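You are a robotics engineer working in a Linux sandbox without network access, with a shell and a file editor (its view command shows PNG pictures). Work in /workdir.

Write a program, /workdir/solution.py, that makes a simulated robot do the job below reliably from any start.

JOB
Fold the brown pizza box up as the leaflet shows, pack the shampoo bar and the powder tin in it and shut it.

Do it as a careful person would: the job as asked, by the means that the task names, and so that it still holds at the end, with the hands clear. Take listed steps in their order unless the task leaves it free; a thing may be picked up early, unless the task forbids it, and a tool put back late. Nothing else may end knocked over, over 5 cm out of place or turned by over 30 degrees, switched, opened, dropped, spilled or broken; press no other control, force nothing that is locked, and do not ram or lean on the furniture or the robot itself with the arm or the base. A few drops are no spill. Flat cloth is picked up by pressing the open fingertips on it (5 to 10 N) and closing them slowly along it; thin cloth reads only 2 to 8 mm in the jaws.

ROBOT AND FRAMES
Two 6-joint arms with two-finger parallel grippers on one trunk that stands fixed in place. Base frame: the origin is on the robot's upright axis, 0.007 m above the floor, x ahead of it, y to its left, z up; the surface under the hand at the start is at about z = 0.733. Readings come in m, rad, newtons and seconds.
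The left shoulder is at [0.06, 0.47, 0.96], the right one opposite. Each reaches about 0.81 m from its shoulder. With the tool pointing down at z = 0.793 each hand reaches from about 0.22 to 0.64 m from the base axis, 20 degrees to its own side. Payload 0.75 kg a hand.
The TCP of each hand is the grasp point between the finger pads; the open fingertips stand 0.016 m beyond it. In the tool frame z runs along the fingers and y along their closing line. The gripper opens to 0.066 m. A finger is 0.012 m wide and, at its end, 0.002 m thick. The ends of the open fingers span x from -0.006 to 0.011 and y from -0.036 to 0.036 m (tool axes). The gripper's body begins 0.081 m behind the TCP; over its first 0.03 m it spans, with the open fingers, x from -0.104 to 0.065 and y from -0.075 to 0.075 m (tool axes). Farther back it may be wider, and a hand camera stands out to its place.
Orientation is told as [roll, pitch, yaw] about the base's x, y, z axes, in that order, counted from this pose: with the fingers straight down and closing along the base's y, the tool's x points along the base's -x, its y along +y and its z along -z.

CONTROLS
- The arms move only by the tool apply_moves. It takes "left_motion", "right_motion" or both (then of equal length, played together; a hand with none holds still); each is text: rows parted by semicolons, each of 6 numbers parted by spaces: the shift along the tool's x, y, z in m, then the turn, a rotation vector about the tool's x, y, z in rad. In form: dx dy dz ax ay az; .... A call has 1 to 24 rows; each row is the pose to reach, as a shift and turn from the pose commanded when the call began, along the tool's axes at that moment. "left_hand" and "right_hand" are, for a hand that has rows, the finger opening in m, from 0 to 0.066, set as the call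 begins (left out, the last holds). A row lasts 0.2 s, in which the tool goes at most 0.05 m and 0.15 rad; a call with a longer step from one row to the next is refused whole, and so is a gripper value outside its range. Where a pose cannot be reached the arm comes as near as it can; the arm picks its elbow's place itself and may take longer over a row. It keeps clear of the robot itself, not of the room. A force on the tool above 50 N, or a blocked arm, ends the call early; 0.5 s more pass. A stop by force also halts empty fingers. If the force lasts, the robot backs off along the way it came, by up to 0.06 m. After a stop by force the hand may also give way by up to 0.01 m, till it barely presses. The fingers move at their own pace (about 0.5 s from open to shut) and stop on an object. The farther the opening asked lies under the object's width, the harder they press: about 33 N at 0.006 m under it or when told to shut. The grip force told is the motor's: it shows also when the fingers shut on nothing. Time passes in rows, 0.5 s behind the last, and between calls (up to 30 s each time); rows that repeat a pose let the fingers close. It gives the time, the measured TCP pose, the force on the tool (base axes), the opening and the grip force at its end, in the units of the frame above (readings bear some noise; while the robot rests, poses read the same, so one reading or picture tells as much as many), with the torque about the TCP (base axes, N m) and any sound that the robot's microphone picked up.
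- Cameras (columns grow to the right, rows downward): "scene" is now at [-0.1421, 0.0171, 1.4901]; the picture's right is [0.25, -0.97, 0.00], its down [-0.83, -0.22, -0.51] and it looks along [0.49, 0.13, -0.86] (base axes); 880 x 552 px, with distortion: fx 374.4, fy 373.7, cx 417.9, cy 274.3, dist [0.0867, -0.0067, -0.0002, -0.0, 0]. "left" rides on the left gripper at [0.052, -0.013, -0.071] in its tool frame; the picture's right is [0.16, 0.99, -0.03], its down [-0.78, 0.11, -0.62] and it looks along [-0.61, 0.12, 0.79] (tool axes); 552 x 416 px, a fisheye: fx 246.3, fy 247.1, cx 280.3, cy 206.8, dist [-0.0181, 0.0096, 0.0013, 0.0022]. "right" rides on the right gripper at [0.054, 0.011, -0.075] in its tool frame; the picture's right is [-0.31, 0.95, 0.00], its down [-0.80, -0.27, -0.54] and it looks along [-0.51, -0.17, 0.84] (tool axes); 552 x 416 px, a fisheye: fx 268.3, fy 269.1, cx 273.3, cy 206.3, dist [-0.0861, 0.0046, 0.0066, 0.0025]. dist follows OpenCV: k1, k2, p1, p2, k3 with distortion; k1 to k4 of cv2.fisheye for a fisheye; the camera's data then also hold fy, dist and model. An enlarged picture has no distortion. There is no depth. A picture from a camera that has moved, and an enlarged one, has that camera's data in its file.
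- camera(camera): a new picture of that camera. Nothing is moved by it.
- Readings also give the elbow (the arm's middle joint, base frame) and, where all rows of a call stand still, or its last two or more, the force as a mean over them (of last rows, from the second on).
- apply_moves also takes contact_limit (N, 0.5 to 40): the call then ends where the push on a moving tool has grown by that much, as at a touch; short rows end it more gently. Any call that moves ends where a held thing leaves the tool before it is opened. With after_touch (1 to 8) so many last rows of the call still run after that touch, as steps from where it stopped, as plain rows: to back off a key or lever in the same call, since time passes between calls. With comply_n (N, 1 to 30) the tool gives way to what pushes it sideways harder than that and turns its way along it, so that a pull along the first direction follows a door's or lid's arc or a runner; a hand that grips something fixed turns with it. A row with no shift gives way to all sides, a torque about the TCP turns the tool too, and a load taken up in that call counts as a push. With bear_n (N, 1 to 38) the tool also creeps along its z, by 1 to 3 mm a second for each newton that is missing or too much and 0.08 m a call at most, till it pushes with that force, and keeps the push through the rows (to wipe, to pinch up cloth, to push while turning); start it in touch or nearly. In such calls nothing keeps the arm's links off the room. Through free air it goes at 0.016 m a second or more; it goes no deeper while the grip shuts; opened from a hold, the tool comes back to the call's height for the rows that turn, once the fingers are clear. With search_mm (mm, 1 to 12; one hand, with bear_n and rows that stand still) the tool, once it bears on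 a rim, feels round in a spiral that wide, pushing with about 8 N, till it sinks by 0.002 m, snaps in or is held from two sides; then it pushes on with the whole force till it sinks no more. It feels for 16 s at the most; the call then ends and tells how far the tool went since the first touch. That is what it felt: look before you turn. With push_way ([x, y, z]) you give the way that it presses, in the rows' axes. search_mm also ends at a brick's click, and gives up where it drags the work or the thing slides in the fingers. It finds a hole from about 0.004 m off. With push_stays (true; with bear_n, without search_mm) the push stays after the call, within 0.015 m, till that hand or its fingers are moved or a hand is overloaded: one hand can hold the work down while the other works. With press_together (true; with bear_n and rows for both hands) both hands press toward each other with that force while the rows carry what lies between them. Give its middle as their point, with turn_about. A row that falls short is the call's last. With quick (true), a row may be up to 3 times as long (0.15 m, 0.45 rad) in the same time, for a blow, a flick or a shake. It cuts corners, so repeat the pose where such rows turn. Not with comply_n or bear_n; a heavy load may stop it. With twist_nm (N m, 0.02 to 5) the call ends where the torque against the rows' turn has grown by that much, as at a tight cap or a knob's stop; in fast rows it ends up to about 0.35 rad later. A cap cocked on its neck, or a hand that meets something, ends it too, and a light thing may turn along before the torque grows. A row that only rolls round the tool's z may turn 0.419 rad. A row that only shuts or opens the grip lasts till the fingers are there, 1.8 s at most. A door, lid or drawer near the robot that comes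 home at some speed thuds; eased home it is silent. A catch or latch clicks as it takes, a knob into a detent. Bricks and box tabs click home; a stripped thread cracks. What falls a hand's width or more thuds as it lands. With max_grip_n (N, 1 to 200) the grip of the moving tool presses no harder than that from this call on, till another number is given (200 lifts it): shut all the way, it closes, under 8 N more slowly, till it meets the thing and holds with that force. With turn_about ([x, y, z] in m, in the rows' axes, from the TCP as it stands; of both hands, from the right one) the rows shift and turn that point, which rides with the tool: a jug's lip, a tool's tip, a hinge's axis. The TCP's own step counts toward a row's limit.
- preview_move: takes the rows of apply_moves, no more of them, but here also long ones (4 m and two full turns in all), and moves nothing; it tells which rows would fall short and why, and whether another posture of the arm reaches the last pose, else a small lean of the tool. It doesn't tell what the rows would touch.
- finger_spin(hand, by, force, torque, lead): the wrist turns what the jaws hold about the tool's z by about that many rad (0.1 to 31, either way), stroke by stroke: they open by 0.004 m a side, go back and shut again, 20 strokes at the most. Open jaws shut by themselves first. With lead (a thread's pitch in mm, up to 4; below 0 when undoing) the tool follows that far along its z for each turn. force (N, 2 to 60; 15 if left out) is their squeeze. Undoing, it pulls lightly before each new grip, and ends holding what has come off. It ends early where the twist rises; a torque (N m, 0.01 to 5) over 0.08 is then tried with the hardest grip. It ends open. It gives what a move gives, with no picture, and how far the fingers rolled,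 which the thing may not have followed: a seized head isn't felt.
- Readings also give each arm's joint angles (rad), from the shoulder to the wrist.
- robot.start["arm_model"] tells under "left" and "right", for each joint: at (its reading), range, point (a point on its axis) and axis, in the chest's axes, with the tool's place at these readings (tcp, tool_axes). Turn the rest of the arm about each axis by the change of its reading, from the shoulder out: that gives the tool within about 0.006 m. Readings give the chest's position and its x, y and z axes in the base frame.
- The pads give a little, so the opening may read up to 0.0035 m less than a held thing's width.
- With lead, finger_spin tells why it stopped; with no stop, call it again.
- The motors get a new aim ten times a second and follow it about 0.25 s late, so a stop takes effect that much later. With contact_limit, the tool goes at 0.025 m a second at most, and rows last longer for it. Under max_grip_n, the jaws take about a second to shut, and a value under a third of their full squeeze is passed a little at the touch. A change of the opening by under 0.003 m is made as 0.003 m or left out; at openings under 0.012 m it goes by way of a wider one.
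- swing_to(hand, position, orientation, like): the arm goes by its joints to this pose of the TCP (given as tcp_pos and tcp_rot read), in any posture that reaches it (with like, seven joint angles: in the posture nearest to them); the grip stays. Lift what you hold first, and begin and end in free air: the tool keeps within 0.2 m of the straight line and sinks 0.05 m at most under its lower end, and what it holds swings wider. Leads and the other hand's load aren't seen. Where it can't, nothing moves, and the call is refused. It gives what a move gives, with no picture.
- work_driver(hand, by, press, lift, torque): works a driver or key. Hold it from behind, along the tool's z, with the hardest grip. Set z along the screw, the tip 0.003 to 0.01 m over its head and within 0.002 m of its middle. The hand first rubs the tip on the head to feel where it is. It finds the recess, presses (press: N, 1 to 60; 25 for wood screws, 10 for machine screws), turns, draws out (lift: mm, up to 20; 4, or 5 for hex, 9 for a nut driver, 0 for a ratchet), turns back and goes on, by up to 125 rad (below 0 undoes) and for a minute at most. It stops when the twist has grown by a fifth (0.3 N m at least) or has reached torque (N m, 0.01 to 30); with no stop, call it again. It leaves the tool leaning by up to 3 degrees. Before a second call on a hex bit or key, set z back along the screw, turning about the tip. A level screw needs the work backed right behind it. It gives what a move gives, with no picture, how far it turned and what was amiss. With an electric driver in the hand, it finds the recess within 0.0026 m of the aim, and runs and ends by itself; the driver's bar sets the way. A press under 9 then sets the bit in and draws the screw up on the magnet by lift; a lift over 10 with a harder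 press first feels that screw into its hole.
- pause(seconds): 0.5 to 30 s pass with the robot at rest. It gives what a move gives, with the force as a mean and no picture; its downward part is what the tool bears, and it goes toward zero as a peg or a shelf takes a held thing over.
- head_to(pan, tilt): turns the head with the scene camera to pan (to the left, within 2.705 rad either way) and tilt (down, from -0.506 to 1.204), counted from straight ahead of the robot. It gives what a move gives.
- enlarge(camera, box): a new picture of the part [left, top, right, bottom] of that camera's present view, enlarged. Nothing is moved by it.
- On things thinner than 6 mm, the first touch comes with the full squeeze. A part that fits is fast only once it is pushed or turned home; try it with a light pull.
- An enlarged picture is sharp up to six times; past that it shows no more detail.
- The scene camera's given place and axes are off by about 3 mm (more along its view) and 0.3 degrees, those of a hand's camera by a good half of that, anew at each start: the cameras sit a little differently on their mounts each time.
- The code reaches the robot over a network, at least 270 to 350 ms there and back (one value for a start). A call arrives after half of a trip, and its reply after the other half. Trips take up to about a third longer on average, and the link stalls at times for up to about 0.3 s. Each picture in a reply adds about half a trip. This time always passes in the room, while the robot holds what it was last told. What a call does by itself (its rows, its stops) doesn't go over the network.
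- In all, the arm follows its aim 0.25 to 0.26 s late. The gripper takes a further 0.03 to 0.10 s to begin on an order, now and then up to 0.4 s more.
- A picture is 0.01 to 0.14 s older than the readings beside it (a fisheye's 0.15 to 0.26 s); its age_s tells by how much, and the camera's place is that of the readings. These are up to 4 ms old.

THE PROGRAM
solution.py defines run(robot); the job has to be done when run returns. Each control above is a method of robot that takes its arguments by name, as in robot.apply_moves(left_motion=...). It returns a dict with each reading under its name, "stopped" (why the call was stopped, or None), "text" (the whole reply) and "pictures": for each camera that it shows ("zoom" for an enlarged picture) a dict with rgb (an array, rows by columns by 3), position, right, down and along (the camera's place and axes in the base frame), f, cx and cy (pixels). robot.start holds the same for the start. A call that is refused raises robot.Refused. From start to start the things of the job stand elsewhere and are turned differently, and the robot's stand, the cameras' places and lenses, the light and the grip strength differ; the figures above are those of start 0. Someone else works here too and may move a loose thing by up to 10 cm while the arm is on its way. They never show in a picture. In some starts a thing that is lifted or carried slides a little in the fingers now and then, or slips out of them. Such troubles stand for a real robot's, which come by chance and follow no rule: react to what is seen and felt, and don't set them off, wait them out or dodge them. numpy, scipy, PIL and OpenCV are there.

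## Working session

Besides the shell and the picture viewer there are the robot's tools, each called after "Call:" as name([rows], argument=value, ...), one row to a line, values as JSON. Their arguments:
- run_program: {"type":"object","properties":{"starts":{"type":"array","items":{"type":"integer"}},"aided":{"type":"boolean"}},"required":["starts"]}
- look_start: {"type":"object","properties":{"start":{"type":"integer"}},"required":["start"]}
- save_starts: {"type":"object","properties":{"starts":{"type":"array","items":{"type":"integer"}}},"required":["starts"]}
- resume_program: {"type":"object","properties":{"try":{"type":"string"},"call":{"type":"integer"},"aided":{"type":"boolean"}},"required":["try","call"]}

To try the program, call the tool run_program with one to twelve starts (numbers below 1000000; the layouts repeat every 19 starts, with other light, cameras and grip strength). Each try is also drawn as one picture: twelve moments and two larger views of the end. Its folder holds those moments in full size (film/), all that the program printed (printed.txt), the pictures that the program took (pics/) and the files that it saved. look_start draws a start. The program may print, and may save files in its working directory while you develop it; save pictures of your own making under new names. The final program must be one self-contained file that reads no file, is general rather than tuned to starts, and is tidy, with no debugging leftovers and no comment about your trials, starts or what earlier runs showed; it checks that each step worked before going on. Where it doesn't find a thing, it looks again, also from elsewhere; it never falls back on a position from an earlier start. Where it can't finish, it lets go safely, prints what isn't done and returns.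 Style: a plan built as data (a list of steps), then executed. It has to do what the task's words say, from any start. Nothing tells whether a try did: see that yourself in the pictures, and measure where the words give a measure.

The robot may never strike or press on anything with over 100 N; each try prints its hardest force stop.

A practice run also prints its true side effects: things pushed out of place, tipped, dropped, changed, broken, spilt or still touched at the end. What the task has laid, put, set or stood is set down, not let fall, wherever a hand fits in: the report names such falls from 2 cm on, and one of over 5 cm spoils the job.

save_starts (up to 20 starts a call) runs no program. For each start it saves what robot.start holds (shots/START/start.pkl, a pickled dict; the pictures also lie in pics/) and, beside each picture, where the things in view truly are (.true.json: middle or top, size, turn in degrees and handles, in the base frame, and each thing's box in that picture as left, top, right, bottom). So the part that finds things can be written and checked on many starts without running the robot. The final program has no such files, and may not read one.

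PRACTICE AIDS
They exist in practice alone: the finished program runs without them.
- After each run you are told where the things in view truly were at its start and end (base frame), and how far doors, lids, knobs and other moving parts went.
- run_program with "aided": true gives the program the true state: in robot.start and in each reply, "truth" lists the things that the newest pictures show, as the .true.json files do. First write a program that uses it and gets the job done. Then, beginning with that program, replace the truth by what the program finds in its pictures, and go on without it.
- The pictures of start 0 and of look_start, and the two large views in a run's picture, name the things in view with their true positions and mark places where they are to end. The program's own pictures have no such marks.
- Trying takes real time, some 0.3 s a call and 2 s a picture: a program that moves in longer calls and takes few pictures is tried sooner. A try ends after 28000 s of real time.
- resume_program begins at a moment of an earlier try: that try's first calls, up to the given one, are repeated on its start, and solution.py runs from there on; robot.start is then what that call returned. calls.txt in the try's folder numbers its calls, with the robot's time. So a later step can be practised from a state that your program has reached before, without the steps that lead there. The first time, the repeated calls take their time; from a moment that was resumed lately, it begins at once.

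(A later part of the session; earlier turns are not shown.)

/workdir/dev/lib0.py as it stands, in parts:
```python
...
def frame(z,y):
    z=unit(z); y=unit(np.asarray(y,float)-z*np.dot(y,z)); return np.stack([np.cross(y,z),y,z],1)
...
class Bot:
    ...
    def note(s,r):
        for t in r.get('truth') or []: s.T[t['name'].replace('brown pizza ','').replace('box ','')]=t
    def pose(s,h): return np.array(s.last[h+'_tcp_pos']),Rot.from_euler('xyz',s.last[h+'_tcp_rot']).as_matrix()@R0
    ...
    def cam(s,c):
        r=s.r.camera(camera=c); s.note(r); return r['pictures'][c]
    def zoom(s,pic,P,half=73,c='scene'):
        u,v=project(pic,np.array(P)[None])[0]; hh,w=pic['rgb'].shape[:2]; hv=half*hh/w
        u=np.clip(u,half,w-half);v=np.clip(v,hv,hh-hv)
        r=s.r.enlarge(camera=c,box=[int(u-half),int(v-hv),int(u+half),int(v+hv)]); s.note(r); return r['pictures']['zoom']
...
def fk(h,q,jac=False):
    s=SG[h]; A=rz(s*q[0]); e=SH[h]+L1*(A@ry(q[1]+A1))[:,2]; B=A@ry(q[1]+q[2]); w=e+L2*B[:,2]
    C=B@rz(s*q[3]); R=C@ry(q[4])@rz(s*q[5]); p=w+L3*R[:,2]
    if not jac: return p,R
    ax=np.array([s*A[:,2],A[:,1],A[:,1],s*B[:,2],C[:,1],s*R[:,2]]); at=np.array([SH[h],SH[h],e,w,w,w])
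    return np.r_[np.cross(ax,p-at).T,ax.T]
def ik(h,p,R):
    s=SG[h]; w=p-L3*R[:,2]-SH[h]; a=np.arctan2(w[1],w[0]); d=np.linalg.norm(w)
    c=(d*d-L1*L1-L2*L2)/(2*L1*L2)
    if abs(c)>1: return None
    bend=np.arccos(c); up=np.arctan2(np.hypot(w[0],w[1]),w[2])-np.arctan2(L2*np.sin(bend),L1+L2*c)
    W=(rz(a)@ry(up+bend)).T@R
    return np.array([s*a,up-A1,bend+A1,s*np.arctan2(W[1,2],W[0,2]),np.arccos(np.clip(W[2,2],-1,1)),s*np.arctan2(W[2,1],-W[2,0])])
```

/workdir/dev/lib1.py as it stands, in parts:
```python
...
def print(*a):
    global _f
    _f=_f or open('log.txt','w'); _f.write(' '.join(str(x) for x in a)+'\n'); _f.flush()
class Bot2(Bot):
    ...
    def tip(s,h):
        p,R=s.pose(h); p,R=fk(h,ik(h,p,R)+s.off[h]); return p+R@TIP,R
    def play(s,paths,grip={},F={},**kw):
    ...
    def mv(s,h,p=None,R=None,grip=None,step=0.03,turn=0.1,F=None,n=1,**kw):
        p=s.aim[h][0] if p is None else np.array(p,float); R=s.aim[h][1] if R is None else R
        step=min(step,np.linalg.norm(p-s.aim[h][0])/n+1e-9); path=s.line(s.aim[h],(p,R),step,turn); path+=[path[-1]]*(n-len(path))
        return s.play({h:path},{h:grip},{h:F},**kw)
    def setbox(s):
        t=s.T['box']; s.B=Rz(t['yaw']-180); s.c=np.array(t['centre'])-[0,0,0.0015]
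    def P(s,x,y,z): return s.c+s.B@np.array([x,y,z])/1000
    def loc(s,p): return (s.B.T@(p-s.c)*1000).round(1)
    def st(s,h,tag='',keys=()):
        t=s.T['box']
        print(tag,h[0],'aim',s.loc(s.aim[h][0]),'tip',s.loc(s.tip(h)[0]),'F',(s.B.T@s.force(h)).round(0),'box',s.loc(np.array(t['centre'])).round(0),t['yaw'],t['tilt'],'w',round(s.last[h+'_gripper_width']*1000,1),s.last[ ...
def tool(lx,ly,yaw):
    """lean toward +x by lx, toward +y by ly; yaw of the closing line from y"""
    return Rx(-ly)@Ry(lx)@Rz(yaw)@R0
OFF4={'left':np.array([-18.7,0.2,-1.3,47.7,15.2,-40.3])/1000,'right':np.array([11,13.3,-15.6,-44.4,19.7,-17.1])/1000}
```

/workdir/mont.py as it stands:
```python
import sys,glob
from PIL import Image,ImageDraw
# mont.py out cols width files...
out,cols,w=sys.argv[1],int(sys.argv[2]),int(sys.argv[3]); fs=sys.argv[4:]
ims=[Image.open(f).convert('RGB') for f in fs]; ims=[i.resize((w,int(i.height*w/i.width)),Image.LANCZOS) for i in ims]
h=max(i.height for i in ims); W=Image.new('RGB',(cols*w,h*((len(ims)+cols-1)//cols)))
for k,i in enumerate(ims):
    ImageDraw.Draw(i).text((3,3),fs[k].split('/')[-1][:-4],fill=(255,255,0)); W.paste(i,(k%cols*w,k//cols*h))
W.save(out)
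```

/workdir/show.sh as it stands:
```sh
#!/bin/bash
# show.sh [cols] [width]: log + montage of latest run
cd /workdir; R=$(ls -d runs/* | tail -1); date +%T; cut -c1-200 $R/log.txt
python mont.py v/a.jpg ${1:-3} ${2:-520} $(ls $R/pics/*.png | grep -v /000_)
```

```bash
cd /workdir && ./show.sh 4 450
```

```text
08:06:50
(0, 0, -5) r aim [ 160. -100.    0.] tip [158.4 -98.7  -1.2] F [-0.  1.  9.] box [0. 0. 2.] 175.0 0 w 0.0 17.3 []
(0, 0, -10) r aim [ 160. -100.    0.] tip [158.4 -98.7  -1.3] F [ 0. -0. 14.] box [0. 0. 2.] 175.0 0 w 0.0 16.9 []
(0, 0, -20) r aim [ 160. -100.    0.] tip [158.4 -98.7  -1.5] F [-0.  0. 20.] box [0. 0. 2.] 175.0 0 w 0.0 16.6 []
(7, 0, -20) r aim [ 160. -100.    0.] tip [158.9 -98.8  -1.6] F [-12.  -2.  18.] box [0. 0. 2.] 175.0 0 w 0.0 16.4 []
(-7, 0, -20) r aim [ 160. -100.    0.] tip [157.6 -98.6  -1.1] F [ 9. -1. 17.] box [0. 0. 2.] 175.0 0 w 0.0 17.0 []
(0, 7, -20) r aim [ 160. -100.    0.] tip [156.7 -95.3  -1.1] F [ 2. -9. 15.] box [0. 0. 2.] 175.0 0 w 0.0 16.9 []
(0, -7, -20) r aim [ 160. -100.    0.] tip [155.7 -95.1  -1.6] F [ 3. 16. 15.] box [0. 0. 2.] 175.0 0 w 0.0 16.6 []
(0, 0, -10) r aim [ 160. -100.    0.] tip [155.8 -97.1  -1.2] F [-2. -2.  4.] box [0. 0. 2.] 175.0 0 w 0.0 16.5 []
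(0, 0, 0) r aim [ 160. -100.    0.] tip [158.7 -95.9   0.5] F [ 2. -0. -3.] box [0. 0. 2.] 175.0 0 w 0.0 16.7 []
(0, 0, -5) r aim [160. -50.   1.] tip [160.  -47.9   3. ] F [0. 2. 7.] box [0. 0. 2.] 175.0 0 w 0.0 17.2 []
(0, 0, -10) r aim [160. -50.   1.] tip [160.1 -47.8   2.8] F [ 1.  1. 11.] box [0. 0. 2.] 175.0 0 w 0.0 16.9 []
(0, 0, -20) r aim [160. -50.   1.] tip [160.1 -47.9   2.7] F [ 3.  5. 18.] box [0. 0. 2.] 175.0 0 w 0.0 16.7 []
(7, 0, -20) r aim [160. -50.   1.] tip [160.7 -48.    2.8] F [-9.  3. 13.] box [0. 0. 2.] 175.0 0 w 0.0 16.5 []
(-7, 0, -20) r aim [160. -50.   1.] tip [160.1 -47.7   2.8] F [ 9. -4. 19.] box [0. 0. 2.] 175.0 0 w 0.0 17.0 []
(0, 7, -20) r aim [160. -50.   1.] tip [158.4 -46.    3.1] F [  4. -10.  11.] box [0. 0. 2.] 175.0 0 w 0.0 16.8 []
(0, -7, -20) r aim [160. -50.   1.] tip [158.8 -47.4   2.6] F [-4. 14. 17.] box [0. 0. 2.] 175.0 0 w 0.0 16.4 []
(0, 0, -10) r aim [160. -50.   1.] tip [158.2 -48.    3. ] F [-2. -1.  3.] box [0. 0. 2.] 175.0 0 w 0.0 16.3 []
(0, 0, 0) r aim [160. -50.   1.] tip [158.7 -45.9   4.6] F [ 0. -1. -2.] box [0. 0. 2.] 175.0 0 w 0.0 16.6 []
down r aim [103.   -0.    1.8] tip [100.9   3.1   3.3] F [0. 1. 2.] box [0. 0. 2.] 175.0 0 w 65.8 0.1 [-0.0, -0.0, 0.0]
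press r aim [103.   -0.    1.8] tip [100.6   2.7   0.8] F [ 4.  2. 13.] box [0. 0. 2.] 175.0 0 w 65.8 0.1 [0.0, 0.0, 0.0]
close r aim [103.   -0.    1.8] tip [98.5  2.5  1. ] F [-3. -3. 13.] box [0. 0. 2.] 175.0 0 w 61.3 6.4 [-0.0, 0.0, 0.0]
-2 r aim [100.6   0.    4.1] tip [98.1  1.6  3.8] F [5. 4. 4.] box [-1. -0.  2.] 174.0 0 w 59.8 6.9 [5.0, 0.0, 0.0]
-6 r aim [99.7 -0.   6.1] tip [97.6  1.   5.7] F [5. 5. 4.] box [-1. -1.  2.] 174.0 0 w 59.4 4.9 [9.5, 0.0, 0.0]
-10 r aim [99.2 -0.   8.2] tip [92.6  0.9  5.7] F [3. 5. 5.] box [ 5. -1.  2.] 174.0 0 w 34.8 0.5 [0.0, 0.0, 0.0]
-15 r aim [86.8  0.   7.5] tip [84.  -1.9  5. ] F [5. 4. 2.] box [ 6. -4.  2.] 173.0 0 w 12.4 0.0 [0.0, 0.0, 0.0]
-20 r aim [75.8  0.   5.1] tip [76.5 -2.7  3.4] F [6. 4. 1.] box [ 5. -4.  2.] 173.0 0 w 0.0 18.3 [0.0, 0.0, 0.0]
-30 r aim [70.  0.  3.] tip [71.7 -1.9  3.7] F [2. 1. 5.] box [ 1. -3.  2.] 174.0 0 w 0.0 17.8 [0.0, 0.0, 0.0]
-40 r aim [70.  0.  3.] tip [71.8 -0.8  3.4] F [ 1. -2. 14.] box [ 1. -3.  2.] 174.0 0 w 0.0 18.6 [0.0, 0.0, 0.0]
back r aim [103.  -0.   3.] tip [99.7 -0.1  2.3] F [-6. -6. 13.] box [-6. -2.  2.] 174.0 0 w 66.0 0.0 [0.1, 0.1, 0.1]
up r aim [103.  -0.  80.] tip [103.4   0.8  78.8] F [ 0.  1. -3.] box [-6. -2.  2.] 174.0 0 w 66.0 0.1 [0.1, 0.1, 0.1]
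```

View /workdir/v/a.jpg

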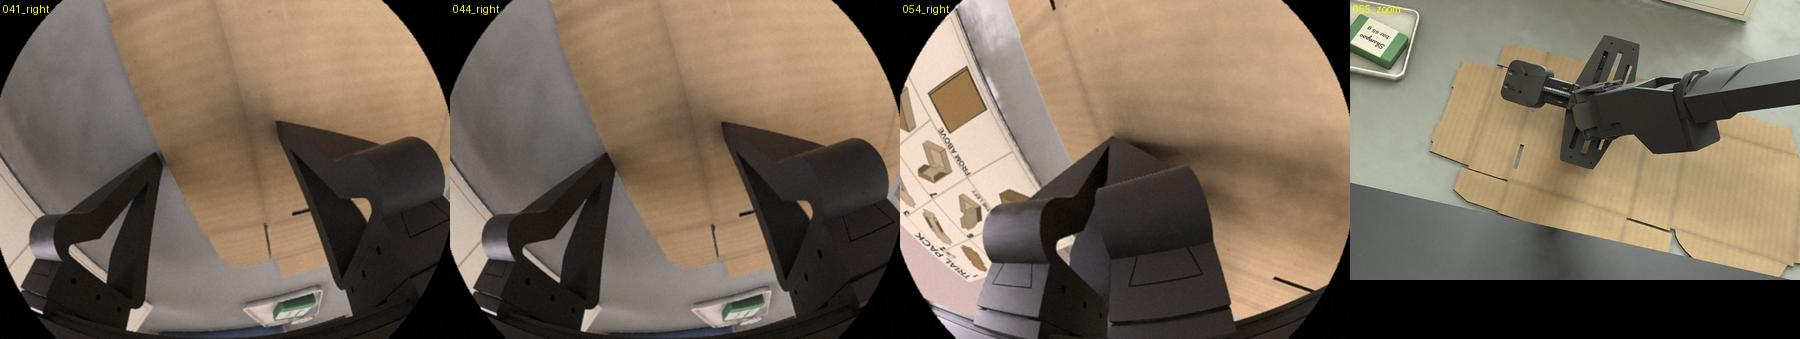

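```bash
cd /workdir && python - <<'E'
s=open('dev/lib1.py').read()
s=s.replace("    def setbox(s):","""    def sync(s,h,g=1.0):
        a=ik(h,*s.cmd[h]); s.cmd[h]=fk(h,a+g*(ik(h,*s.pose(h))-SAG+s.bias[h]-a))
    def setbox(s):""")
open('dev/lib1.py','w').write(s)
E
cat > dev/e5.py <<'E'
def run(robot):
    b=Bot2(robot,OFF4); b.setbox(); P=b.P; h='right'
    K=('left side','left front ear','left back ear')
    b.mv('left',[.3,.3,1.0])
    def inner(x,z,lean,w):
        R=b.B@tool(lean,0,90); return P(x,0,z-1.3)+R@[0,-w/2000,0],R
    b.mv(h,*inner(68,60,3,66),grip=.066); b.sync(h)
    b.mv(h,*inner(68,12,3,66)); b.sync(h);b.mv(h,*inner(68,3,3,66),step=.003); b.st(h,'down',K)
    b.mv(h,F=(0,0,-22),n=4); b.st(h,'press',K)
    b.mv(h,*inner(68,3,3,62),grip=0.0,max_grip_n=12,n=5); b.st(h,'close',K)
    for seg in ((5,10,15,20),(25,30,35,40),(45,50,55,60)):
        path=[]
        for a in np.radians(seg):
            dx,dz=13.5+48.1*np.cos(a),48.1*np.sin(a)-3
            path.append(inner(68,3,-np.degrees(np.arctan2(dz,dx)),np.hypot(dx,dz)))
        b.play({h:path}); b.st(h,seg,K)
    b.cam(h); b.zoom(b.sc,P(0,0,30),110)
    b.mv(h,*inner(68,3,-47,66),F=(0,0,-5),n=3,grip=.066); b.st(h,'open',K)
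    b.mv(h,*inner(68,80,-47,66),F=(0,0,0)); b.st(h,'up',K)
    for k in range(2):
        b.note(robot.pause(seconds=10)); b.st(h,'wait',K)
    b.mv(h,*inner(68,80,0,66)); b.st(h,'up',K);b.cam(h)
E
cat dev/lib0.py dev/lib1.py dev/e5.py > solution.py
```

```text
(no output)
```

Call:
run_program(starts=[4], aided=true)

```text
start 4: the program ran to its end; ended at 47 s after 17 calls; force stops 0; side effects: none; picture: runs/007_start4/film.png
truly, at the start (base frame, m): brown pizza box middle [0.344, -0.149, 0.746], turned 175.0 degrees; shampoo bar middle [0.433, 0.139, 0.759], turned 73.0 degrees; brown pizza box inside top [0.344, -0.151, 0.748], turned 175.0 degrees; powder tin middle [0.422, 0.228, 0.759], turned 35.0 degrees; brown pizza box right side middle [0.239, -0.14, 0.746], turned to -0.0 degrees (shut 90.0, open 0.0); brown pizza box front wall middle [0.353, -0.049, 0.746], turned to -0.0 degrees (shut 90.0, open 0.0); brown pizza box inner wall middle [0.358, 0.005, 0.746], turned to 0.0 degrees (shut 90.0, open 0.0); brown pizza box back wall middle [0.335, -0.25, 0.746], turned to -0.0 degrees (shut 90.0, open 0.0); brown pizza box right front ear middle [0.248, -0.038, 0.746], turned to -0.0 degrees (shut 90.0, open 0.0); brown pizza box wall top middle [0.356, -0.022, 0.746], turned to -0.0 degrees (shut 90.0, open 0.0); brown pizza box left side middle [0.449, -0.159, 0.746], turned to -0.0 degrees (shut 90.0, open 0.0); brown pizza box right back ear middle [0.23, -0.24, 0.746], turned to 0.0 degrees (shut 90.0, open 0.0); brown pizza box left front ear middle [0.458, -0.057, 0.746], turned to -0.0 degrees (shut 90.0, open 0.0); brown pizza box left back ear middle [0.44, -0.259, 0.746], turned to 0.0 degrees (shut 90.0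, open 0.0); goods tray middle [0.444, 0.186, 0.751], turned 0.0 degrees; brown pizza box lid middle [0.326, -0.345, 0.746], turned to 0.0 degrees (shut 90.0, open 0.0)
truly, at the end (base frame, m): brown pizza box middle [0.343, -0.148, 0.746], turned 172.0 degrees; shampoo bar middle [0.433, 0.139, 0.759], turned 73.0 degrees; brown pizza box inside top [0.343, -0.15, 0.748], turned 172.0 degrees; powder tin middle [0.422, 0.228, 0.759], turned 35.0 degrees; brown pizza box left side middle [0.448, -0.162, 0.746], turned to 0.1 degrees (shut 90.0, open 0.0); brown pizza box left front ear middle [0.462, -0.061, 0.746], turned to 0.0 degrees (shut 90.0, open 0.0); brown pizza box left back ear middle [0.435, -0.262, 0.746], turned to 0.1 degrees (shut 90.0, open 0.0); brown pizza box front wall middle [0.357, -0.048, 0.746], turned to 0.1 degrees (shut 90.0, open 0.0); brown pizza box back wall middle [0.33, -0.248, 0.746], turned to -0.0 degrees (shut 90.0, open 0.0); brown pizza box wall top middle [0.361, -0.021, 0.746], turned to 0.0 degrees (shut 90.0, open 0.0); brown pizza box inner wall middle [0.364, 0.006, 0.747], turned to -0.0 degrees (shut 90.0, open 0.0); brown pizza box left lid wing middle [0.411, -0.358, 0.746], turned to 0.0 degrees (shut 90.0, open 0.0); brown pizza box right side middle [0.239, -0.134, 0.746], turned to 0.0 degrees (shut 90.0, open 0.0); brown pizza box lid middle [0.317, -0.343, 0.746], turned to 0.0 degrees (shut 90.0, open 0.0); brown pizza box right front ear middle [0.253, -0.033, 0.746], turned to 0.0 degrees (shut 90.0, open 0.0); brown pizza box right back ear middle [0.226, -0.233, 0.746], turned to 0.1 degrees (shut 90.0, open 0.0)
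truly, parts that move: brown pizza box right side turns from 90 (shut) to 0 (open) degrees: -0 at the start, -0 to -0 on the way, 0 at the end; brown pizza box front wall turns from 90 (shut) to 0 (open) degrees: -0 at the start, -0 to 0.1 on the way, 0.1 at the end; brown pizza box inner wall turns from 90 (shut) to 0 (open) degrees: 0 at the start, 0 to 0 on the way, -0 at the end; brown pizza box back wall turns from 90 (shut) to 0 (open) degrees: -0 at the start, -0 to -0 on the way, -0 at the end; brown pizza box right front ear turns from 90 (shut) to 0 (open) degrees: -0 at the start, -0 to -0 on the way, 0 at the end; brown pizza box wall top turns from 90 (shut) to 0 (open) degrees: -0 at the start, -0 to -0 on the way, 0 at the end; brown pizza box left side turns from 90 (shut) to 0 (open) degrees: -0 at the start, -0 to 0.1 on the way, 0.1 at the end; brown pizza box right back ear turns from 90 (shut) to 0 (open) degrees: 0 at the start, 0 to 0.1 on the way, 0.1 at the end
```

```bash
cd /workdir && ./show.sh 3 450
```

```text
08:08:37
down r aim [101.  -0.  -0.] tip [100.8  -1.1   1.2] F [-0.  1.  5.] box [0. 0. 2.] 175.0 0 w 65.8 0.1 [-0.0, -0.0, 0.0]
press r aim [101.  -0.  -0.] tip [101.6  -1.    0.5] F [-1.  1. 27.] box [0. 0. 2.] 175.0 0 w 65.0 0.1 [0.0, 0.0, 0.0]
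close r aim [99.   0.   0.1] tip [101.9  -1.1   0.8] F [ 5.  2. 18.] box [3. 0. 2.] 175.0 0 w 59.8 10.9 [0.0, 0.0, 0.0]
(5, 10, 15, 20) r aim [97.3  0.   8.4] tip [91.3 -4.2  7.4] F [ 2.  2. 15.] box [-2. -1.  2.] 173.0 0 w 42.1 0.0 [0.0, 0.0, 0.0]
(25, 30, 35, 40) r aim [93.2  0.  15.7] tip [82.3 -6.7  3.6] F [-1.  1.  5.] box [10. -3.  2.] 172.0 0 w 0.0 18.2 [0.0, 0.0, 0.0]
(45, 50, 55, 60) r aim [86.8  0.  21. ] tip [82.2 -8.1  3.3] F [ 2. -1. 15.] box [12. -5.  2.] 172.0 0 w 0.0 18.0 [0.0, 0.0, 0.0]
open r aim [90.5  0.  25.8] tip [92.3 -1.2 28.8] F [ 0. -2.  2.] box [-1.  1.  2.] 172.0 0 w 65.3 0.0 [0.1, 0.0, 0.1]
up r aim [ 90.5   0.  102.8] tip [ 91.6  -4.4 104.9] F [ 1. -0. -4.] box [-1.  1.  2.] 172.0 0 w 65.3 0.0 [0.1, 0.0, 0.1]
wait r aim [ 90.5   0.  102.8] tip [ 91.6  -4.4 104.9] F [ 1. -0. -4.] box [-1.  1.  2.] 172.0 0 w 65.3 0.0 [0.1, 0.0, 0.1]
wait r aim [ 90.5   0.  102.8] tip [ 91.6  -4.4 104.9] F [ 1. -0. -4.] box [-1.  1.  2.] 172.0 0 w 65.3 0.0 [0.1, 0.0, 0.1]
up r aim [101.    0.   78.7] tip [101.3  -2.8  77.6] F [-6. -4.  1.] box [-1.  1.  2.] 172.0 0 w 65.3 0.1 [0.1, 0.0, 0.1]
```

View /workdir/v/a.jpg

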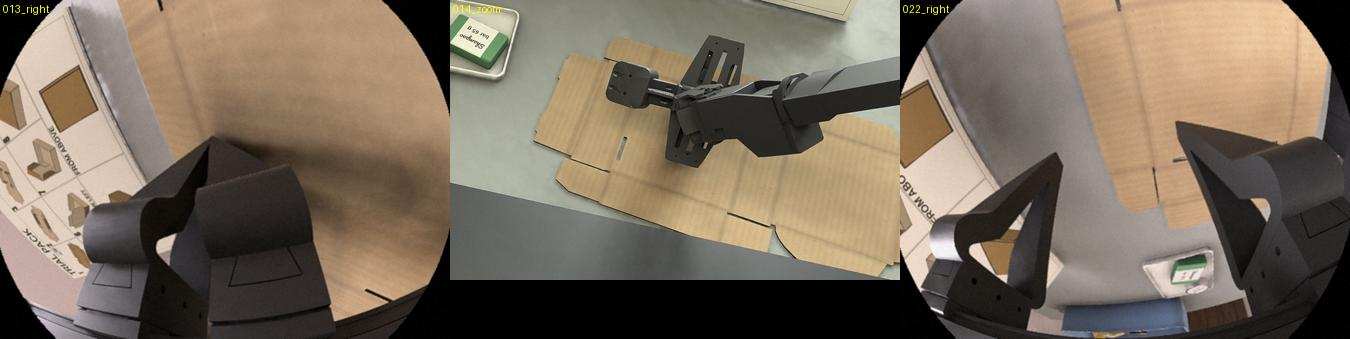

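```bash
cd /workdir && cat > dev/e5.py <<'E'
def run(robot):
    b=Bot2(robot,OFF4); b.setbox(); P=b.P; h='right'
    K=('left side','left front ear','left back ear')
    m=robot.start['pictures'][h]; p,R=b.pose(h); ft=p+R@[.003,-.030,.016]
    b.mv('left',[.3,.3,1.0])
    def inner(x,z,lean,w):
        R=b.B@tool(lean,0,90); return P(x,0,z-1.3)+R@[0,-w/2000,0],R
    def st(t):
        b.st(h,t,K); p,R=b.tip(h); w=b.last[h+'_gripper_width']; print('      in',b.loc(p+R[:,1]*w/2),'out',b.loc(p-R[:,1]*w/2),'edge z',round(48.1*np.sin(np.radians(b.T['left side']['now'])),1))
    b.mv(h,*inner(68,60,3,66),grip=.066); b.sync(h)
    b.mv(h,*inner(68,12,3,66)); b.sync(h);b.mv(h,*inner(68,3,3,66),step=.003)
    b.mv(h,F=(0,0,-22),n=4); st('press'); b.zoom(m,ft,46,h)
    b.mv(h,*inner(68,3,3,62),grip=0.0,max_grip_n=12,n=5); st('close'); b.zoom(m,ft,46,h)
    for a in (2,4,6,8,10,12,14,16,18,20,24,28,32):
        r=np.radians(a); dx,dz=12+48.1*np.cos(r),48.1*np.sin(r)-3
        b.mv(h,*inner(70,3,-np.degrees(np.arctan2(dz,dx)),np.hypot(dx,dz))); st(a)
        if a%4==0: b.zoom(m,ft,46,h)
        if b.last[h+'_gripper_width']<.045: break
    b.mv(h,*inner(68,80,0,66),F=(0,0,0),grip=.066); st('up')
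E
cat dev/lib0.py dev/lib1.py dev/e5.py > solution.py
```

```text
(no output)
```

Call:
run_program(starts=[4], aided=true)

```text
start 4: the program ran to its end; ended at 34 s after 28 calls; force stops 0; side effects: none; picture: runs/008_start4/film.png
truly, at the start (base frame, m): brown pizza box middle [0.344, -0.149, 0.746], turned 175.0 degrees; shampoo bar middle [0.433, 0.139, 0.759], turned 73.0 degrees; brown pizza box inside top [0.344, -0.151, 0.748], turned 175.0 degrees; powder tin middle [0.422, 0.228, 0.759], turned 35.0 degrees; brown pizza box right side middle [0.239, -0.14, 0.746], turned to -0.0 degrees (shut 90.0, open 0.0); brown pizza box front wall middle [0.353, -0.049, 0.746], turned to -0.0 degrees (shut 90.0, open 0.0); brown pizza box inner wall middle [0.358, 0.005, 0.746], turned to 0.0 degrees (shut 90.0, open 0.0); brown pizza box back wall middle [0.335, -0.25, 0.746], turned to -0.0 degrees (shut 90.0, open 0.0); brown pizza box right front ear middle [0.248, -0.038, 0.746], turned to -0.0 degrees (shut 90.0, open 0.0); brown pizza box wall top middle [0.356, -0.022, 0.746], turned to -0.0 degrees (shut 90.0, open 0.0); brown pizza box left side middle [0.449, -0.159, 0.746], turned to -0.0 degrees (shut 90.0, open 0.0); brown pizza box right back ear middle [0.23, -0.24, 0.746], turned to 0.0 degrees (shut 90.0, open 0.0); brown pizza box left front ear middle [0.458, -0.057, 0.746], turned to -0.0 degrees (shut 90.0, open 0.0); brown pizza box left back ear middle [0.44, -0.259, 0.746], turned to 0.0 degrees (shut 90.0, open 0.0); goods tray middle [0.444, 0.186, 0.751], turned 0.0 degrees; brown pizza box lid middle [0.326, -0.345, 0.746], turned to 0.0 degrees (shut 90.0, open 0.0)
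truly, at the end (base frame, m): brown pizza box middle [0.338, -0.156, 0.746], turned 173.0 degrees; shampoo bar middle [0.433, 0.139, 0.759], turned 73.0 degrees; brown pizza box inside top [0.338, -0.157, 0.748], turned 173.0 degrees; powder tin middle [0.422, 0.228, 0.759], turned 35.0 degrees; brown pizza box left side middle [0.443, -0.168, 0.749], turned to 5.4 degrees (shut 90.0, open 0.0); brown pizza box left front ear middle [0.455, -0.066, 0.749], turned to 0.0 degrees (shut 90.0, open 0.0); brown pizza box left back ear middle [0.432, -0.267, 0.749], turned to 0.0 degrees (shut 90.0, open 0.0); brown pizza box front wall middle [0.35, -0.056, 0.746], turned to 0.0 degrees (shut 90.0, open 0.0); brown pizza box back wall middle [0.327, -0.256, 0.746], turned to -0.0 degrees (shut 90.0, open 0.0); brown pizza box wall top middle [0.353, -0.028, 0.746], turned to -0.0 degrees (shut 90.0, open 0.0); brown pizza box inner wall middle [0.356, -0.002, 0.746], turned to -0.0 degrees (shut 90.0, open 0.0); brown pizza box left lid wing middle [0.41, -0.365, 0.746], turned to 0.0 degrees (shut 90.0, open 0.0); brown pizza box right side middle [0.233, -0.144, 0.746], turned to 0.0 degrees (shut 90.0, open 0.0); brown pizza box right front ear middle [0.245, -0.042, 0.746], turned to 0.0 degrees (shut 90.0, open 0.0); brown pizza box lid middle [0.316, -0.351, 0.746], turned to 0.0 degrees (shut 90.0, open 0.0); brown pizza box right back ear middle [0.222, -0.243, 0.746], turned to 0.0 degrees (shut 90.0, open 0.0)
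truly, parts that move: brown pizza box right side turns from 90 (shut) to 0 (open) degrees: -0 at the start, -0 to -0 on the way, 0 at the end; brown pizza box front wall turns from 90 (shut) to 0 (open) degrees: -0 at the start, -0 to 0.1 on the way, 0 at the end; brown pizza box inner wall turns from 90 (shut) to 0 (open) degrees: 0 at the start, 0 to 0 on the way, -0 at the end; brown pizza box back wall turns from 90 (shut) to 0 (open) degrees: -0 at the start, -0 to -0 on the way, -0 at the end; brown pizza box right front ear turns from 90 (shut) to 0 (open) degrees: -0 at the start, -0 to -0 on the way, 0 at the end; brown pizza box wall top turns from 90 (shut) to 0 (open) degrees: -0 at the start, -0 to -0 on the way, -0 at the end; brown pizza box left side turns from 90 (shut) to 0 (open) degrees: -0 at the start, -0 to 19.7 on the way, 5.4 at the end; brown pizza box right back ear turns from 90 (shut) to 0 (open) degrees: 0 at the start, 0 to 0 on the way, 0 at the end
```

```bash
cd /workdir && ./show.sh 3 520
```

```text
08:10:25
press r aim [101.  -0.  -0.] tip [101.6  -1.    0.5] F [-1.  1. 27.] box [0. 0. 2.] 175.0 0 w 65.0 0.1 [0.0, 0.0, 0.0]
      in [69.2 -1.1  2. ] out [134.1  -0.8  -0.9] edge z 0.0
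close r aim [99.   0.   0.1] tip [101.4  -1.    0.8] F [ 4.  1. 19.] box [3. 0. 2.] 175.0 0 w 59.8 10.8 [0.0, 0.0, 0.0]
      in [71.5 -0.9  2.1] out [131.2  -1.   -0.6] edge z 0.0
2 r aim [100.  -0.   1.] tip [101.   -1.    1.8] F [ 7.  5. 16.] box [2. 0. 2.] 174.0 0 w 59.8 10.6 [2.2, 0.0, 0.0]
      in [71.1 -0.9  2.3] out [130.9  -1.1   1.2] edge z 1.8
4 r aim [100.    0.    1.9] tip [100.8  -1.    2.6] F [ 6.  6. 16.] box [2. 0. 2.] 174.0 0 w 59.7 10.5 [3.9, 0.0, 0.0]
      in [70.9 -0.8  2.4] out [130.6  -1.2   2.8] edge z 3.3
6 r aim [99.9  0.   2.7] tip [100.4  -1.4   3.2] F [ 7.  5. 14.] box [2. 0. 2.] 174.0 0 w 59.5 10.2 [5.5, 0.0, 0.0]
      in [70.7 -1.1  2.3] out [130.2  -1.7   4. ] edge z 4.6
8 r aim [99.8 -0.   3.5] tip [99.8 -1.8  4.4] F [ 6.  4. 15.] box [1. 0. 2.] 174.0 0 w 59.5 10.9 [7.9, 0.0, 0.0]
      in [70.1 -1.3  2.6] out [129.5  -2.2   6.2] edge z 6.6
10 r aim [99.7  0.   4.4] tip [99.4 -1.9  5.2] F [ 7.  5. 16.] box [1. 0. 2.] 174.0 0 w 59.4 9.9 [9.7, 0.0, 0.0]
      in [69.8 -1.4  2.7] out [129.   -2.3   7.8] edge z 8.1
12 r aim [99.5 -0.   5.2] tip [98.9 -2.1  6. ] F [ 7.  4. 15.] box [1. 0. 2.] 174.0 0 w 59.2 11.4 [11.7, 0.0, 0.0]
      in [69.5 -1.6  2.6] out [128.3  -2.5   9.3] edge z 9.8
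14 r aim [99.3  0.   6. ] tip [98.6 -2.3  6.6] F [ 7.  6. 14.] box [0. 0. 2.] 174.0 0 w 59.1 9.9 [13.3, 0.0, 0.0]
      in [69.3 -1.9  2.5] out [127.9  -2.7  10.6] edge z 11.1
16 r aim [99.1 -0.   6.8] tip [98.2 -2.5  7.8] F [ 6.  6. 15.] box [0. 0. 2.] 174.0 0 w 58.9 10.1 [15.5, 0.0, 0.0]
      in [69.1 -2.   2.9] out [127.2  -2.9  12.8] edge z 12.9
18 r aim [98.9 -0.   7.6] tip [97.4 -3.1  8.6] F [ 3.  3. 15.] box [ 0. -1.  2.] 174.0 0 w 58.7 11.4 [17.4, 0.0, 0.0]
      in [68.6 -2.7  2.9] out [126.2  -3.6  14.3] edge z 14.4
20 r aim [98.6 -0.   8.4] tip [97.1 -3.1  9.6] F [ 5.  4. 16.] box [ 0. -1.  2.] 174.0 0 w 58.7 10.7 [19.6, 0.0, 0.0]
      in [68.5 -2.7  3. ] out [125.7  -3.5  16.2] edge z 16.1
24 r aim [98. -0. 10.] tip [94.1 -3.4 10. ] F [ 1.  2. 14.] box [ 0. -1.  2.] 174.0 0 w 48.1 0.0 [5.4, 0.0, 0.0]
      in [71.  -3.1  3.3] out [117.2  -3.7  16.7] edge z 4.5
28 r aim [97.2  0.  11.5] tip [85.9 -5.8  3.3] F [ 2.  2. 11.] box [14. -3.  2.] 172.0 0 w 0.0 17.9 [5.4, 0.0, 0.0]
      in [85.9 -5.8  3.3] out [85.9 -5.8  3.3] edge z 4.5
up r aim [101.    0.   78.7] tip [101.8  -2.4  76.9] F [-3. -3. -0.] box [-5. -8.  2.] 173.0 0 w 65.7 0.1 [5.4, 0.0, 0.0]
      in [69.  -2.3 76.8] out [134.7  -2.6  77. ] edge z 4.5
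```

View /workdir/v/a.jpg

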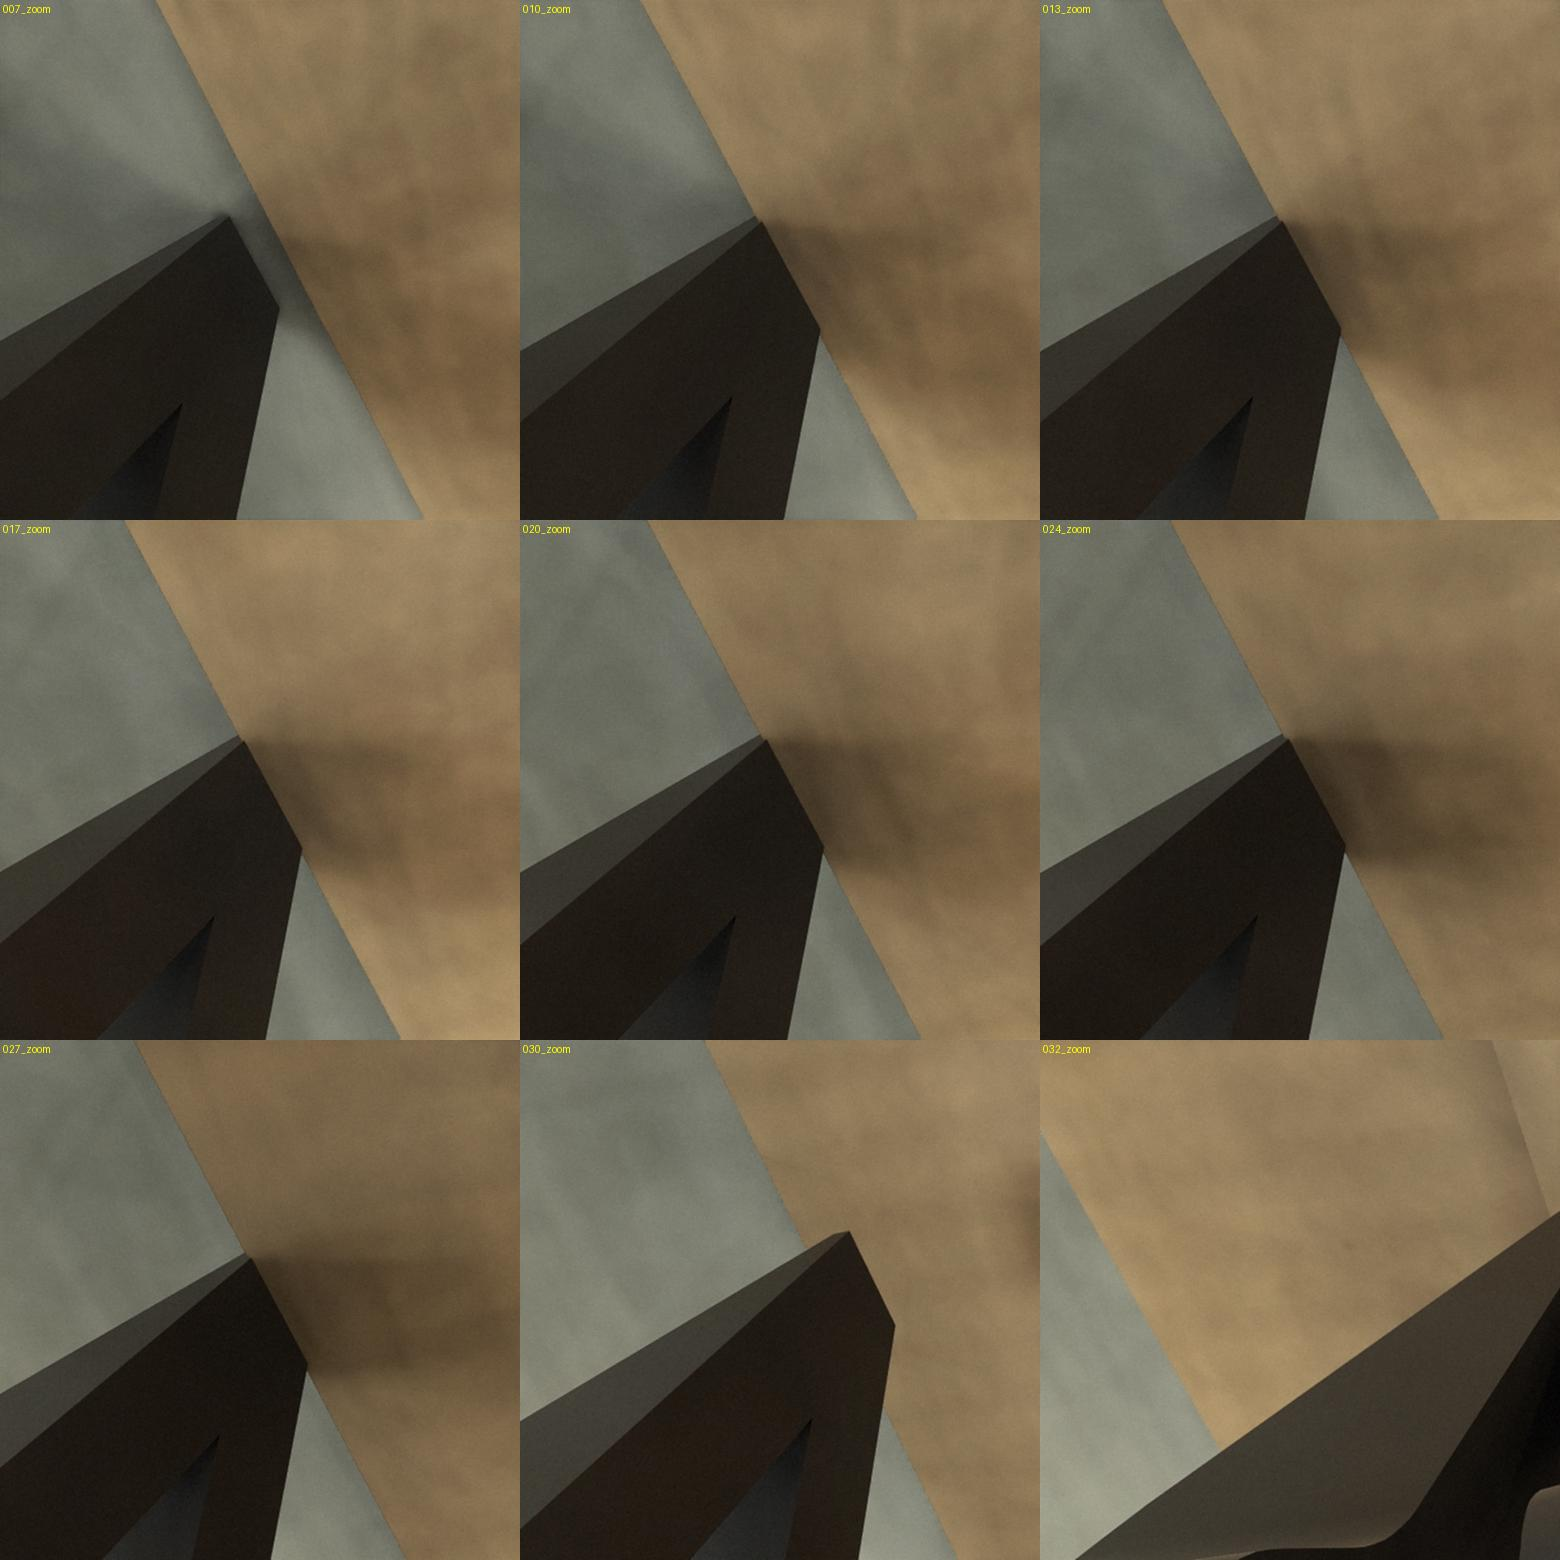

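```bash
cd /workdir && cat > dev/lib2.py <<'E'
ALL=('left side','right side','left front ear','right front ear','left back ear','right back ear','front wall','wall top','inner wall','back wall','lid','left lid wing','right lid wing','lid flap')
DZ={'right':-1.3,'left':0}
def pinch(b,h,o,u,L,sign,K,N=16,F=30,top=50,gap=12):
    """o: crease point (box mm), u outward"""
    o=np.array([*o,DZ[h]]);u=np.array([*u,0.]);n=np.array([0,0,1.])
    def inner(x,z,lean,w):
        l=np.radians(lean); d=np.cos(l)*u-np.sin(l)*n
        return b.P(*(o+x*u+z*n+d*w/2)),b.B@frame(-np.cos(l)*n-np.sin(l)*u,sign*d)
    w0=min(66,L+gap+6)
    b.mv(h,*inner(-gap-2,80,3,w0),grip=w0/1000); b.sync(h)
    b.mv(h,*inner(-gap-2,12,3,w0)); b.sync(h);b.mv(h,*inner(-gap-2,3,3,w0),step=.003)
    b.mv(h,F=(0,0,-F),n=4)
    b.mv(h,*inner(-gap-2,3,3,L+gap+2),grip=0.0,max_grip_n=N,n=5); b.st(h,'close',K)
    for seg in (np.arange(1,21),np.arange(21,top+1,1.5)):
        path=[]
        for a in np.radians(seg):
            dx,dz=gap+L*np.cos(a),L*np.sin(a)-3
            path.append(inner(-gap,3,-np.degrees(np.arctan2(dz,dx)),np.hypot(dx,dz)))
        b.play({h:path}); b.st(h,seg[-1],K)
    lean=-np.degrees(np.arctan2(dz,dx))
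    b.mv(h,*inner(-gap,3,lean,66),F=(0,0,0),n=3,grip=.066,max_grip_n=200)
    b.mv(h,*inner(-gap,60,0,66)); b.st(h,'up',K)
def clamp(b,h,o,u,sign,K,angles,r=20):
    o=np.array([*o,DZ[h]+1.5]);u=np.array([*u,0.]);n=np.array([0,0,1.])
    def at(a,r,x=0):
        a=np.radians(a);d=np.cos(a)*u+np.sin(a)*n
        return b.P(*(o+r*d+x*u)),b.B@frame(-d,sign*(np.sin(a)*u-np.cos(a)*n))
    b.mv(h,*at(90,70,20),grip=.066);b.mv(h,*at(90,r*.7,20))
    b.mv(h,*at(90,r,0),grip=0.0,n=6); b.st(h,'clamped',K); a0=90
    for a in angles:
        b.mv(h,*at(a0,r),grip=0.0,n=4)
        b.play({h:[at(x,r) for x in np.linspace(a0,a,8)]}); b.st(h,a,K)
        a0=a-18
        b.mv(h,*at(a0,r),grip=.04,n=3); b.st(h,'let go',K); b.setbox()
    b.mv(h,*at(90,90),grip=.066); b.st(h,'up',K)
E
cat > dev/e6.py <<'E'
def run(robot):
    b=Bot2(robot,OFF4); b.setbox(); P=b.P; h='right'
    K=ALL[:2]
    b.mv('left',[.3,.3,1.0])
    pinch(b,h,(81.5,0),(1,0),48.1,-1,K); b.setbox()
    clamp(b,h,(81.5,0),(1,0),-1,K,(100,110))
    pinch(b,h,(-81.5,0),(-1,0),48.1,1,K); b.setbox()
    clamp(b,h,(-81.5,0),(-1,0),1,K,(110,))
    b.note(robot.pause(seconds=20)); b.st(h,'wait',K)
    b.zoom(b.sc,P(0,0,30),110)
E
cat dev/lib0.py dev/lib1.py dev/lib2.py dev/e6.py > solution.py
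```

```text
(no output)
```

Call:
run_program(starts=[4], aided=true)

```text
start 4: the program ran to its end; ended at 98 s after 38 calls; force stops 0; side effects: none; picture: runs/009_start4/film.png
truly, at the start (base frame, m): brown pizza box middle [0.344, -0.149, 0.746], turned 175.0 degrees; shampoo bar middle [0.433, 0.139, 0.759], turned 73.0 degrees; brown pizza box inside top [0.344, -0.151, 0.748], turned 175.0 degrees; powder tin middle [0.422, 0.228, 0.759], turned 35.0 degrees; brown pizza box right side middle [0.239, -0.14, 0.746], turned to -0.0 degrees (shut 90.0, open 0.0); brown pizza box front wall middle [0.353, -0.049, 0.746], turned to -0.0 degrees (shut 90.0, open 0.0); brown pizza box inner wall middle [0.358, 0.005, 0.746], turned to 0.0 degrees (shut 90.0, open 0.0); brown pizza box back wall middle [0.335, -0.25, 0.746], turned to -0.0 degrees (shut 90.0, open 0.0); brown pizza box right front ear middle [0.248, -0.038, 0.746], turned to -0.0 degrees (shut 90.0, open 0.0); brown pizza box wall top middle [0.356, -0.022, 0.746], turned to -0.0 degrees (shut 90.0, open 0.0); brown pizza box left side middle [0.449, -0.159, 0.746], turned to -0.0 degrees (shut 90.0, open 0.0); brown pizza box right back ear middle [0.23, -0.24, 0.746], turned to 0.0 degrees (shut 90.0, open 0.0); brown pizza box left front ear middle [0.458, -0.057, 0.746], turned to -0.0 degrees (shut 90.0, open 0.0); brown pizza box left back ear middle [0.44, -0.259, 0.746], turned to 0.0 degrees (shut 90.0, open 0.0); goods tray middle [0.444, 0.186, 0.751], turned 0.0 degrees; brown pizza box lid middle [0.326, -0.345, 0.746], turned to 0.0 degrees (shut 90.0, open 0.0)
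truly, at the end (base frame, m): brown pizza box middle [0.346, -0.15, 0.746], turned 173.0 degrees; shampoo bar middle [0.433, 0.139, 0.759], turned 73.0 degrees; brown pizza box inside top [0.346, -0.152, 0.748], turned 173.0 degrees; powder tin middle [0.422, 0.228, 0.759], turned 35.0 degrees; brown pizza box right side middle [0.242, -0.137, 0.746], turned to 0.0 degrees (shut 90.0, open 0.0); brown pizza box right front ear middle [0.255, -0.035, 0.746], turned to 0.0 degrees (shut 90.0, open 0.0); brown pizza box front wall middle [0.359, -0.05, 0.746], turned to 0.1 degrees (shut 90.0, open 0.0); brown pizza box right back ear middle [0.229, -0.236, 0.746], turned to 0.1 degrees (shut 90.0, open 0.0); brown pizza box wall top middle [0.363, -0.023, 0.746], turned to 0.0 degrees (shut 90.0, open 0.0); brown pizza box back wall middle [0.334, -0.25, 0.746], turned to -0.0 degrees (shut 90.0, open 0.0); brown pizza box inner wall middle [0.366, 0.004, 0.747], turned to 0.0 degrees (shut 90.0, open 0.0); brown pizza box left side middle [0.451, -0.164, 0.751], turned to 10.1 degrees (shut 90.0, open 0.0); brown pizza box left front ear middle [0.464, -0.062, 0.751], turned to 0.0 degrees (shut 90.0, open 0.0); brown pizza box left back ear middle [0.438, -0.263, 0.751], turned to 0.0 degrees (shut 90.0, open 0.0); brown pizza box right lid wing middle [0.227, -0.336, 0.746], turned to 0.0 degrees (shut 90.0, open 0.0); brown pizza box lid middle [0.322, -0.345, 0.746], turned to -0.0 degrees (shut 90.0, open 0.0)
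truly, parts that move: brown pizza box right side turns from 90 (shut) to 0 (open) degrees: -0 at the start, -0 to -0 on the way, 0 at the end; brown pizza box front wall turns from 90 (shut) to 0 (open) degrees: -0 at the start, -0 to 0.1 on the way, 0.1 at the end; brown pizza box inner wall turns from 90 (shut) to 0 (open) degrees: 0 at the start, 0 to 0 on the way, 0 at the end; brown pizza box back wall turns from 90 (shut) to 0 (open) degrees: -0 at the start, -0 to -0 on the way, -0 at the end; brown pizza box right front ear turns from 90 (shut) to 0 (open) degrees: -0 at the start, -0 to -0 on the way, 0 at the end; brown pizza box wall top turns from 90 (shut) to 0 (open) degrees: -0 at the start, -0 to -0 on the way, 0 at the end; brown pizza box left side turns from 90 (shut) to 0 (open) degrees: -0 at the start, -0 to 19.7 on the way, 10.1 at the end; brown pizza box right back ear turns from 90 (shut) to 0 (open) degrees: 0 at the start, 0 to 0.1 on the way, 0.1 at the end
```

```bash
cd /workdir && ./show.sh 1 700
```

```text
08:13:37
close r aim [98.5 -0.   0.1] tip [102.1  -1.3   0.7] F [ 6.  3. 28.] box [3. 0. 2.] 174.0 0 w 59.5 15.7 [-0.0, 0.0]
20 r aim [98.1 -0.   8.4] tip [98.3 -2.4  9.5] F [ 8.  7. 21.] box [1. 0. 2.] 174.0 0 w 58.5 12.4 [19.7, 0.0]
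49.5 r aim [91.1 -0.  18.5] tip [80.6 -4.7  3.1] F [-2. -1. 20.] box [10. -2.  2.] 173.0 0 w 0.0 3.1 [10.1, 0.0]
up r aim [102.5  -0.   58.7] tip [102.8  -2.3  57. ] F [-6. -5.  1.] box [ 2. -1.  2.] 173.0 0 w 66.0 0.1 [10.1, 0.0]
clamped r aim [81.5 -0.  20.2] tip [81.3 -0.3 19.2] F [ 6.  6. -3.] box [0. 0. 2.] 173.0 0 w 0.0 17.1 [10.1, 0.0]
100 r aim [78.  -0.  19.9] tip [77.5 -0.3 19.2] F [ 5.  5. -3.] box [0. 0. 2.] 173.0 0 w 0.0 17.1 [10.1, 0.0]
let go r aim [84.3 -0.  20. ] tip [85.1 -0.9 19.8] F [-6. -4.  2.] box [0. 0. 2.] 173.0 0 w 40.0 0.1 [10.1, 0.0]
110 r aim [74.7 -0.  19. ] tip [73.7  0.1 18.3] F [ 5.  6. -4.] box [0. 0. 2.] 173.0 0 w 0.0 18.2 [10.1, 0.0]
let go r aim [80.8  0.  20.2] tip [81.5 -1.  19.1] F [-5. -5.  2.] box [0. 0. 2.] 173.0 0 w 40.0 0.0 [10.1, 0.0]
up r aim [81.5 -0.  90.2] tip [81.3 -1.1 88.5] F [-0.  1. -3.] box [0. 0. 2.] 173.0 0 w 66.0 0.0 [10.1, 0.0]
close r aim [-98.5  -0.    0.1] tip [-98.8  -0.8  20.4] F [-2. -3.  1.] box [0. 0. 2.] 173.0 0 w 18.7 0.1 [10.1, 0.0]
20 r aim [-98.1  -0.    8.4] tip [-94.2   5.3  29.5] F [-3. -5.  2.] box [0. 0. 2.] 173.0 0 w 0.0 6.6 [10.1, 0.0]
49.5 r aim [-91.1  -0.   18.5] tip [-77.8  13.5  32.7] F [-4. -4.  3.] box [0. 0. 2.] 173.0 0 w 0.0 6.1 [10.1, 0.0]
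up r aim [-102.5    0.    58.7] tip [-97.4  15.8 102.9] F [ 3.  6. -2.] box [0. 0. 2.] 173.0 0 w 66.0 0.1 [10.1, 0.0]
clamped r aim [-81.5   0.   20.2] tip [-75.   16.8  63.2] F [-2. -6.  1.] box [0. 0. 2.] 173.0 0 w 0.0 17.1 [10.1, 0.0]
110 r aim [-74.7   0.   19. ] tip [-67.4  17.2  62.6] F [-4. -5.  1.] box [0. 0. 2.] 173.0 0 w 0.0 17.5 [10.1, 0.0]
let go r aim [-80.8  -0.   20.2] tip [-74.2  18.6  65. ] F [ 4.  6. -3.] box [0. 0. 2.] 173.0 0 w 40.0 0.0 [10.1, 0.0]
up r aim [-81.5   0.   90.2] tip [-76.8  13.8 133.4] F [ 1.  0. -3.] box [0. 0. 2.] 173.0 0 w 66.0 0.1 [10.1, 0.0]
wait r aim [-81.5   0.   90.2] tip [-76.8  13.8 133.4] F [ 1.  0. -3.] box [0. 0. 2.] 173.0 0 w 66.0 0.1 [10.1, 0.0]
```

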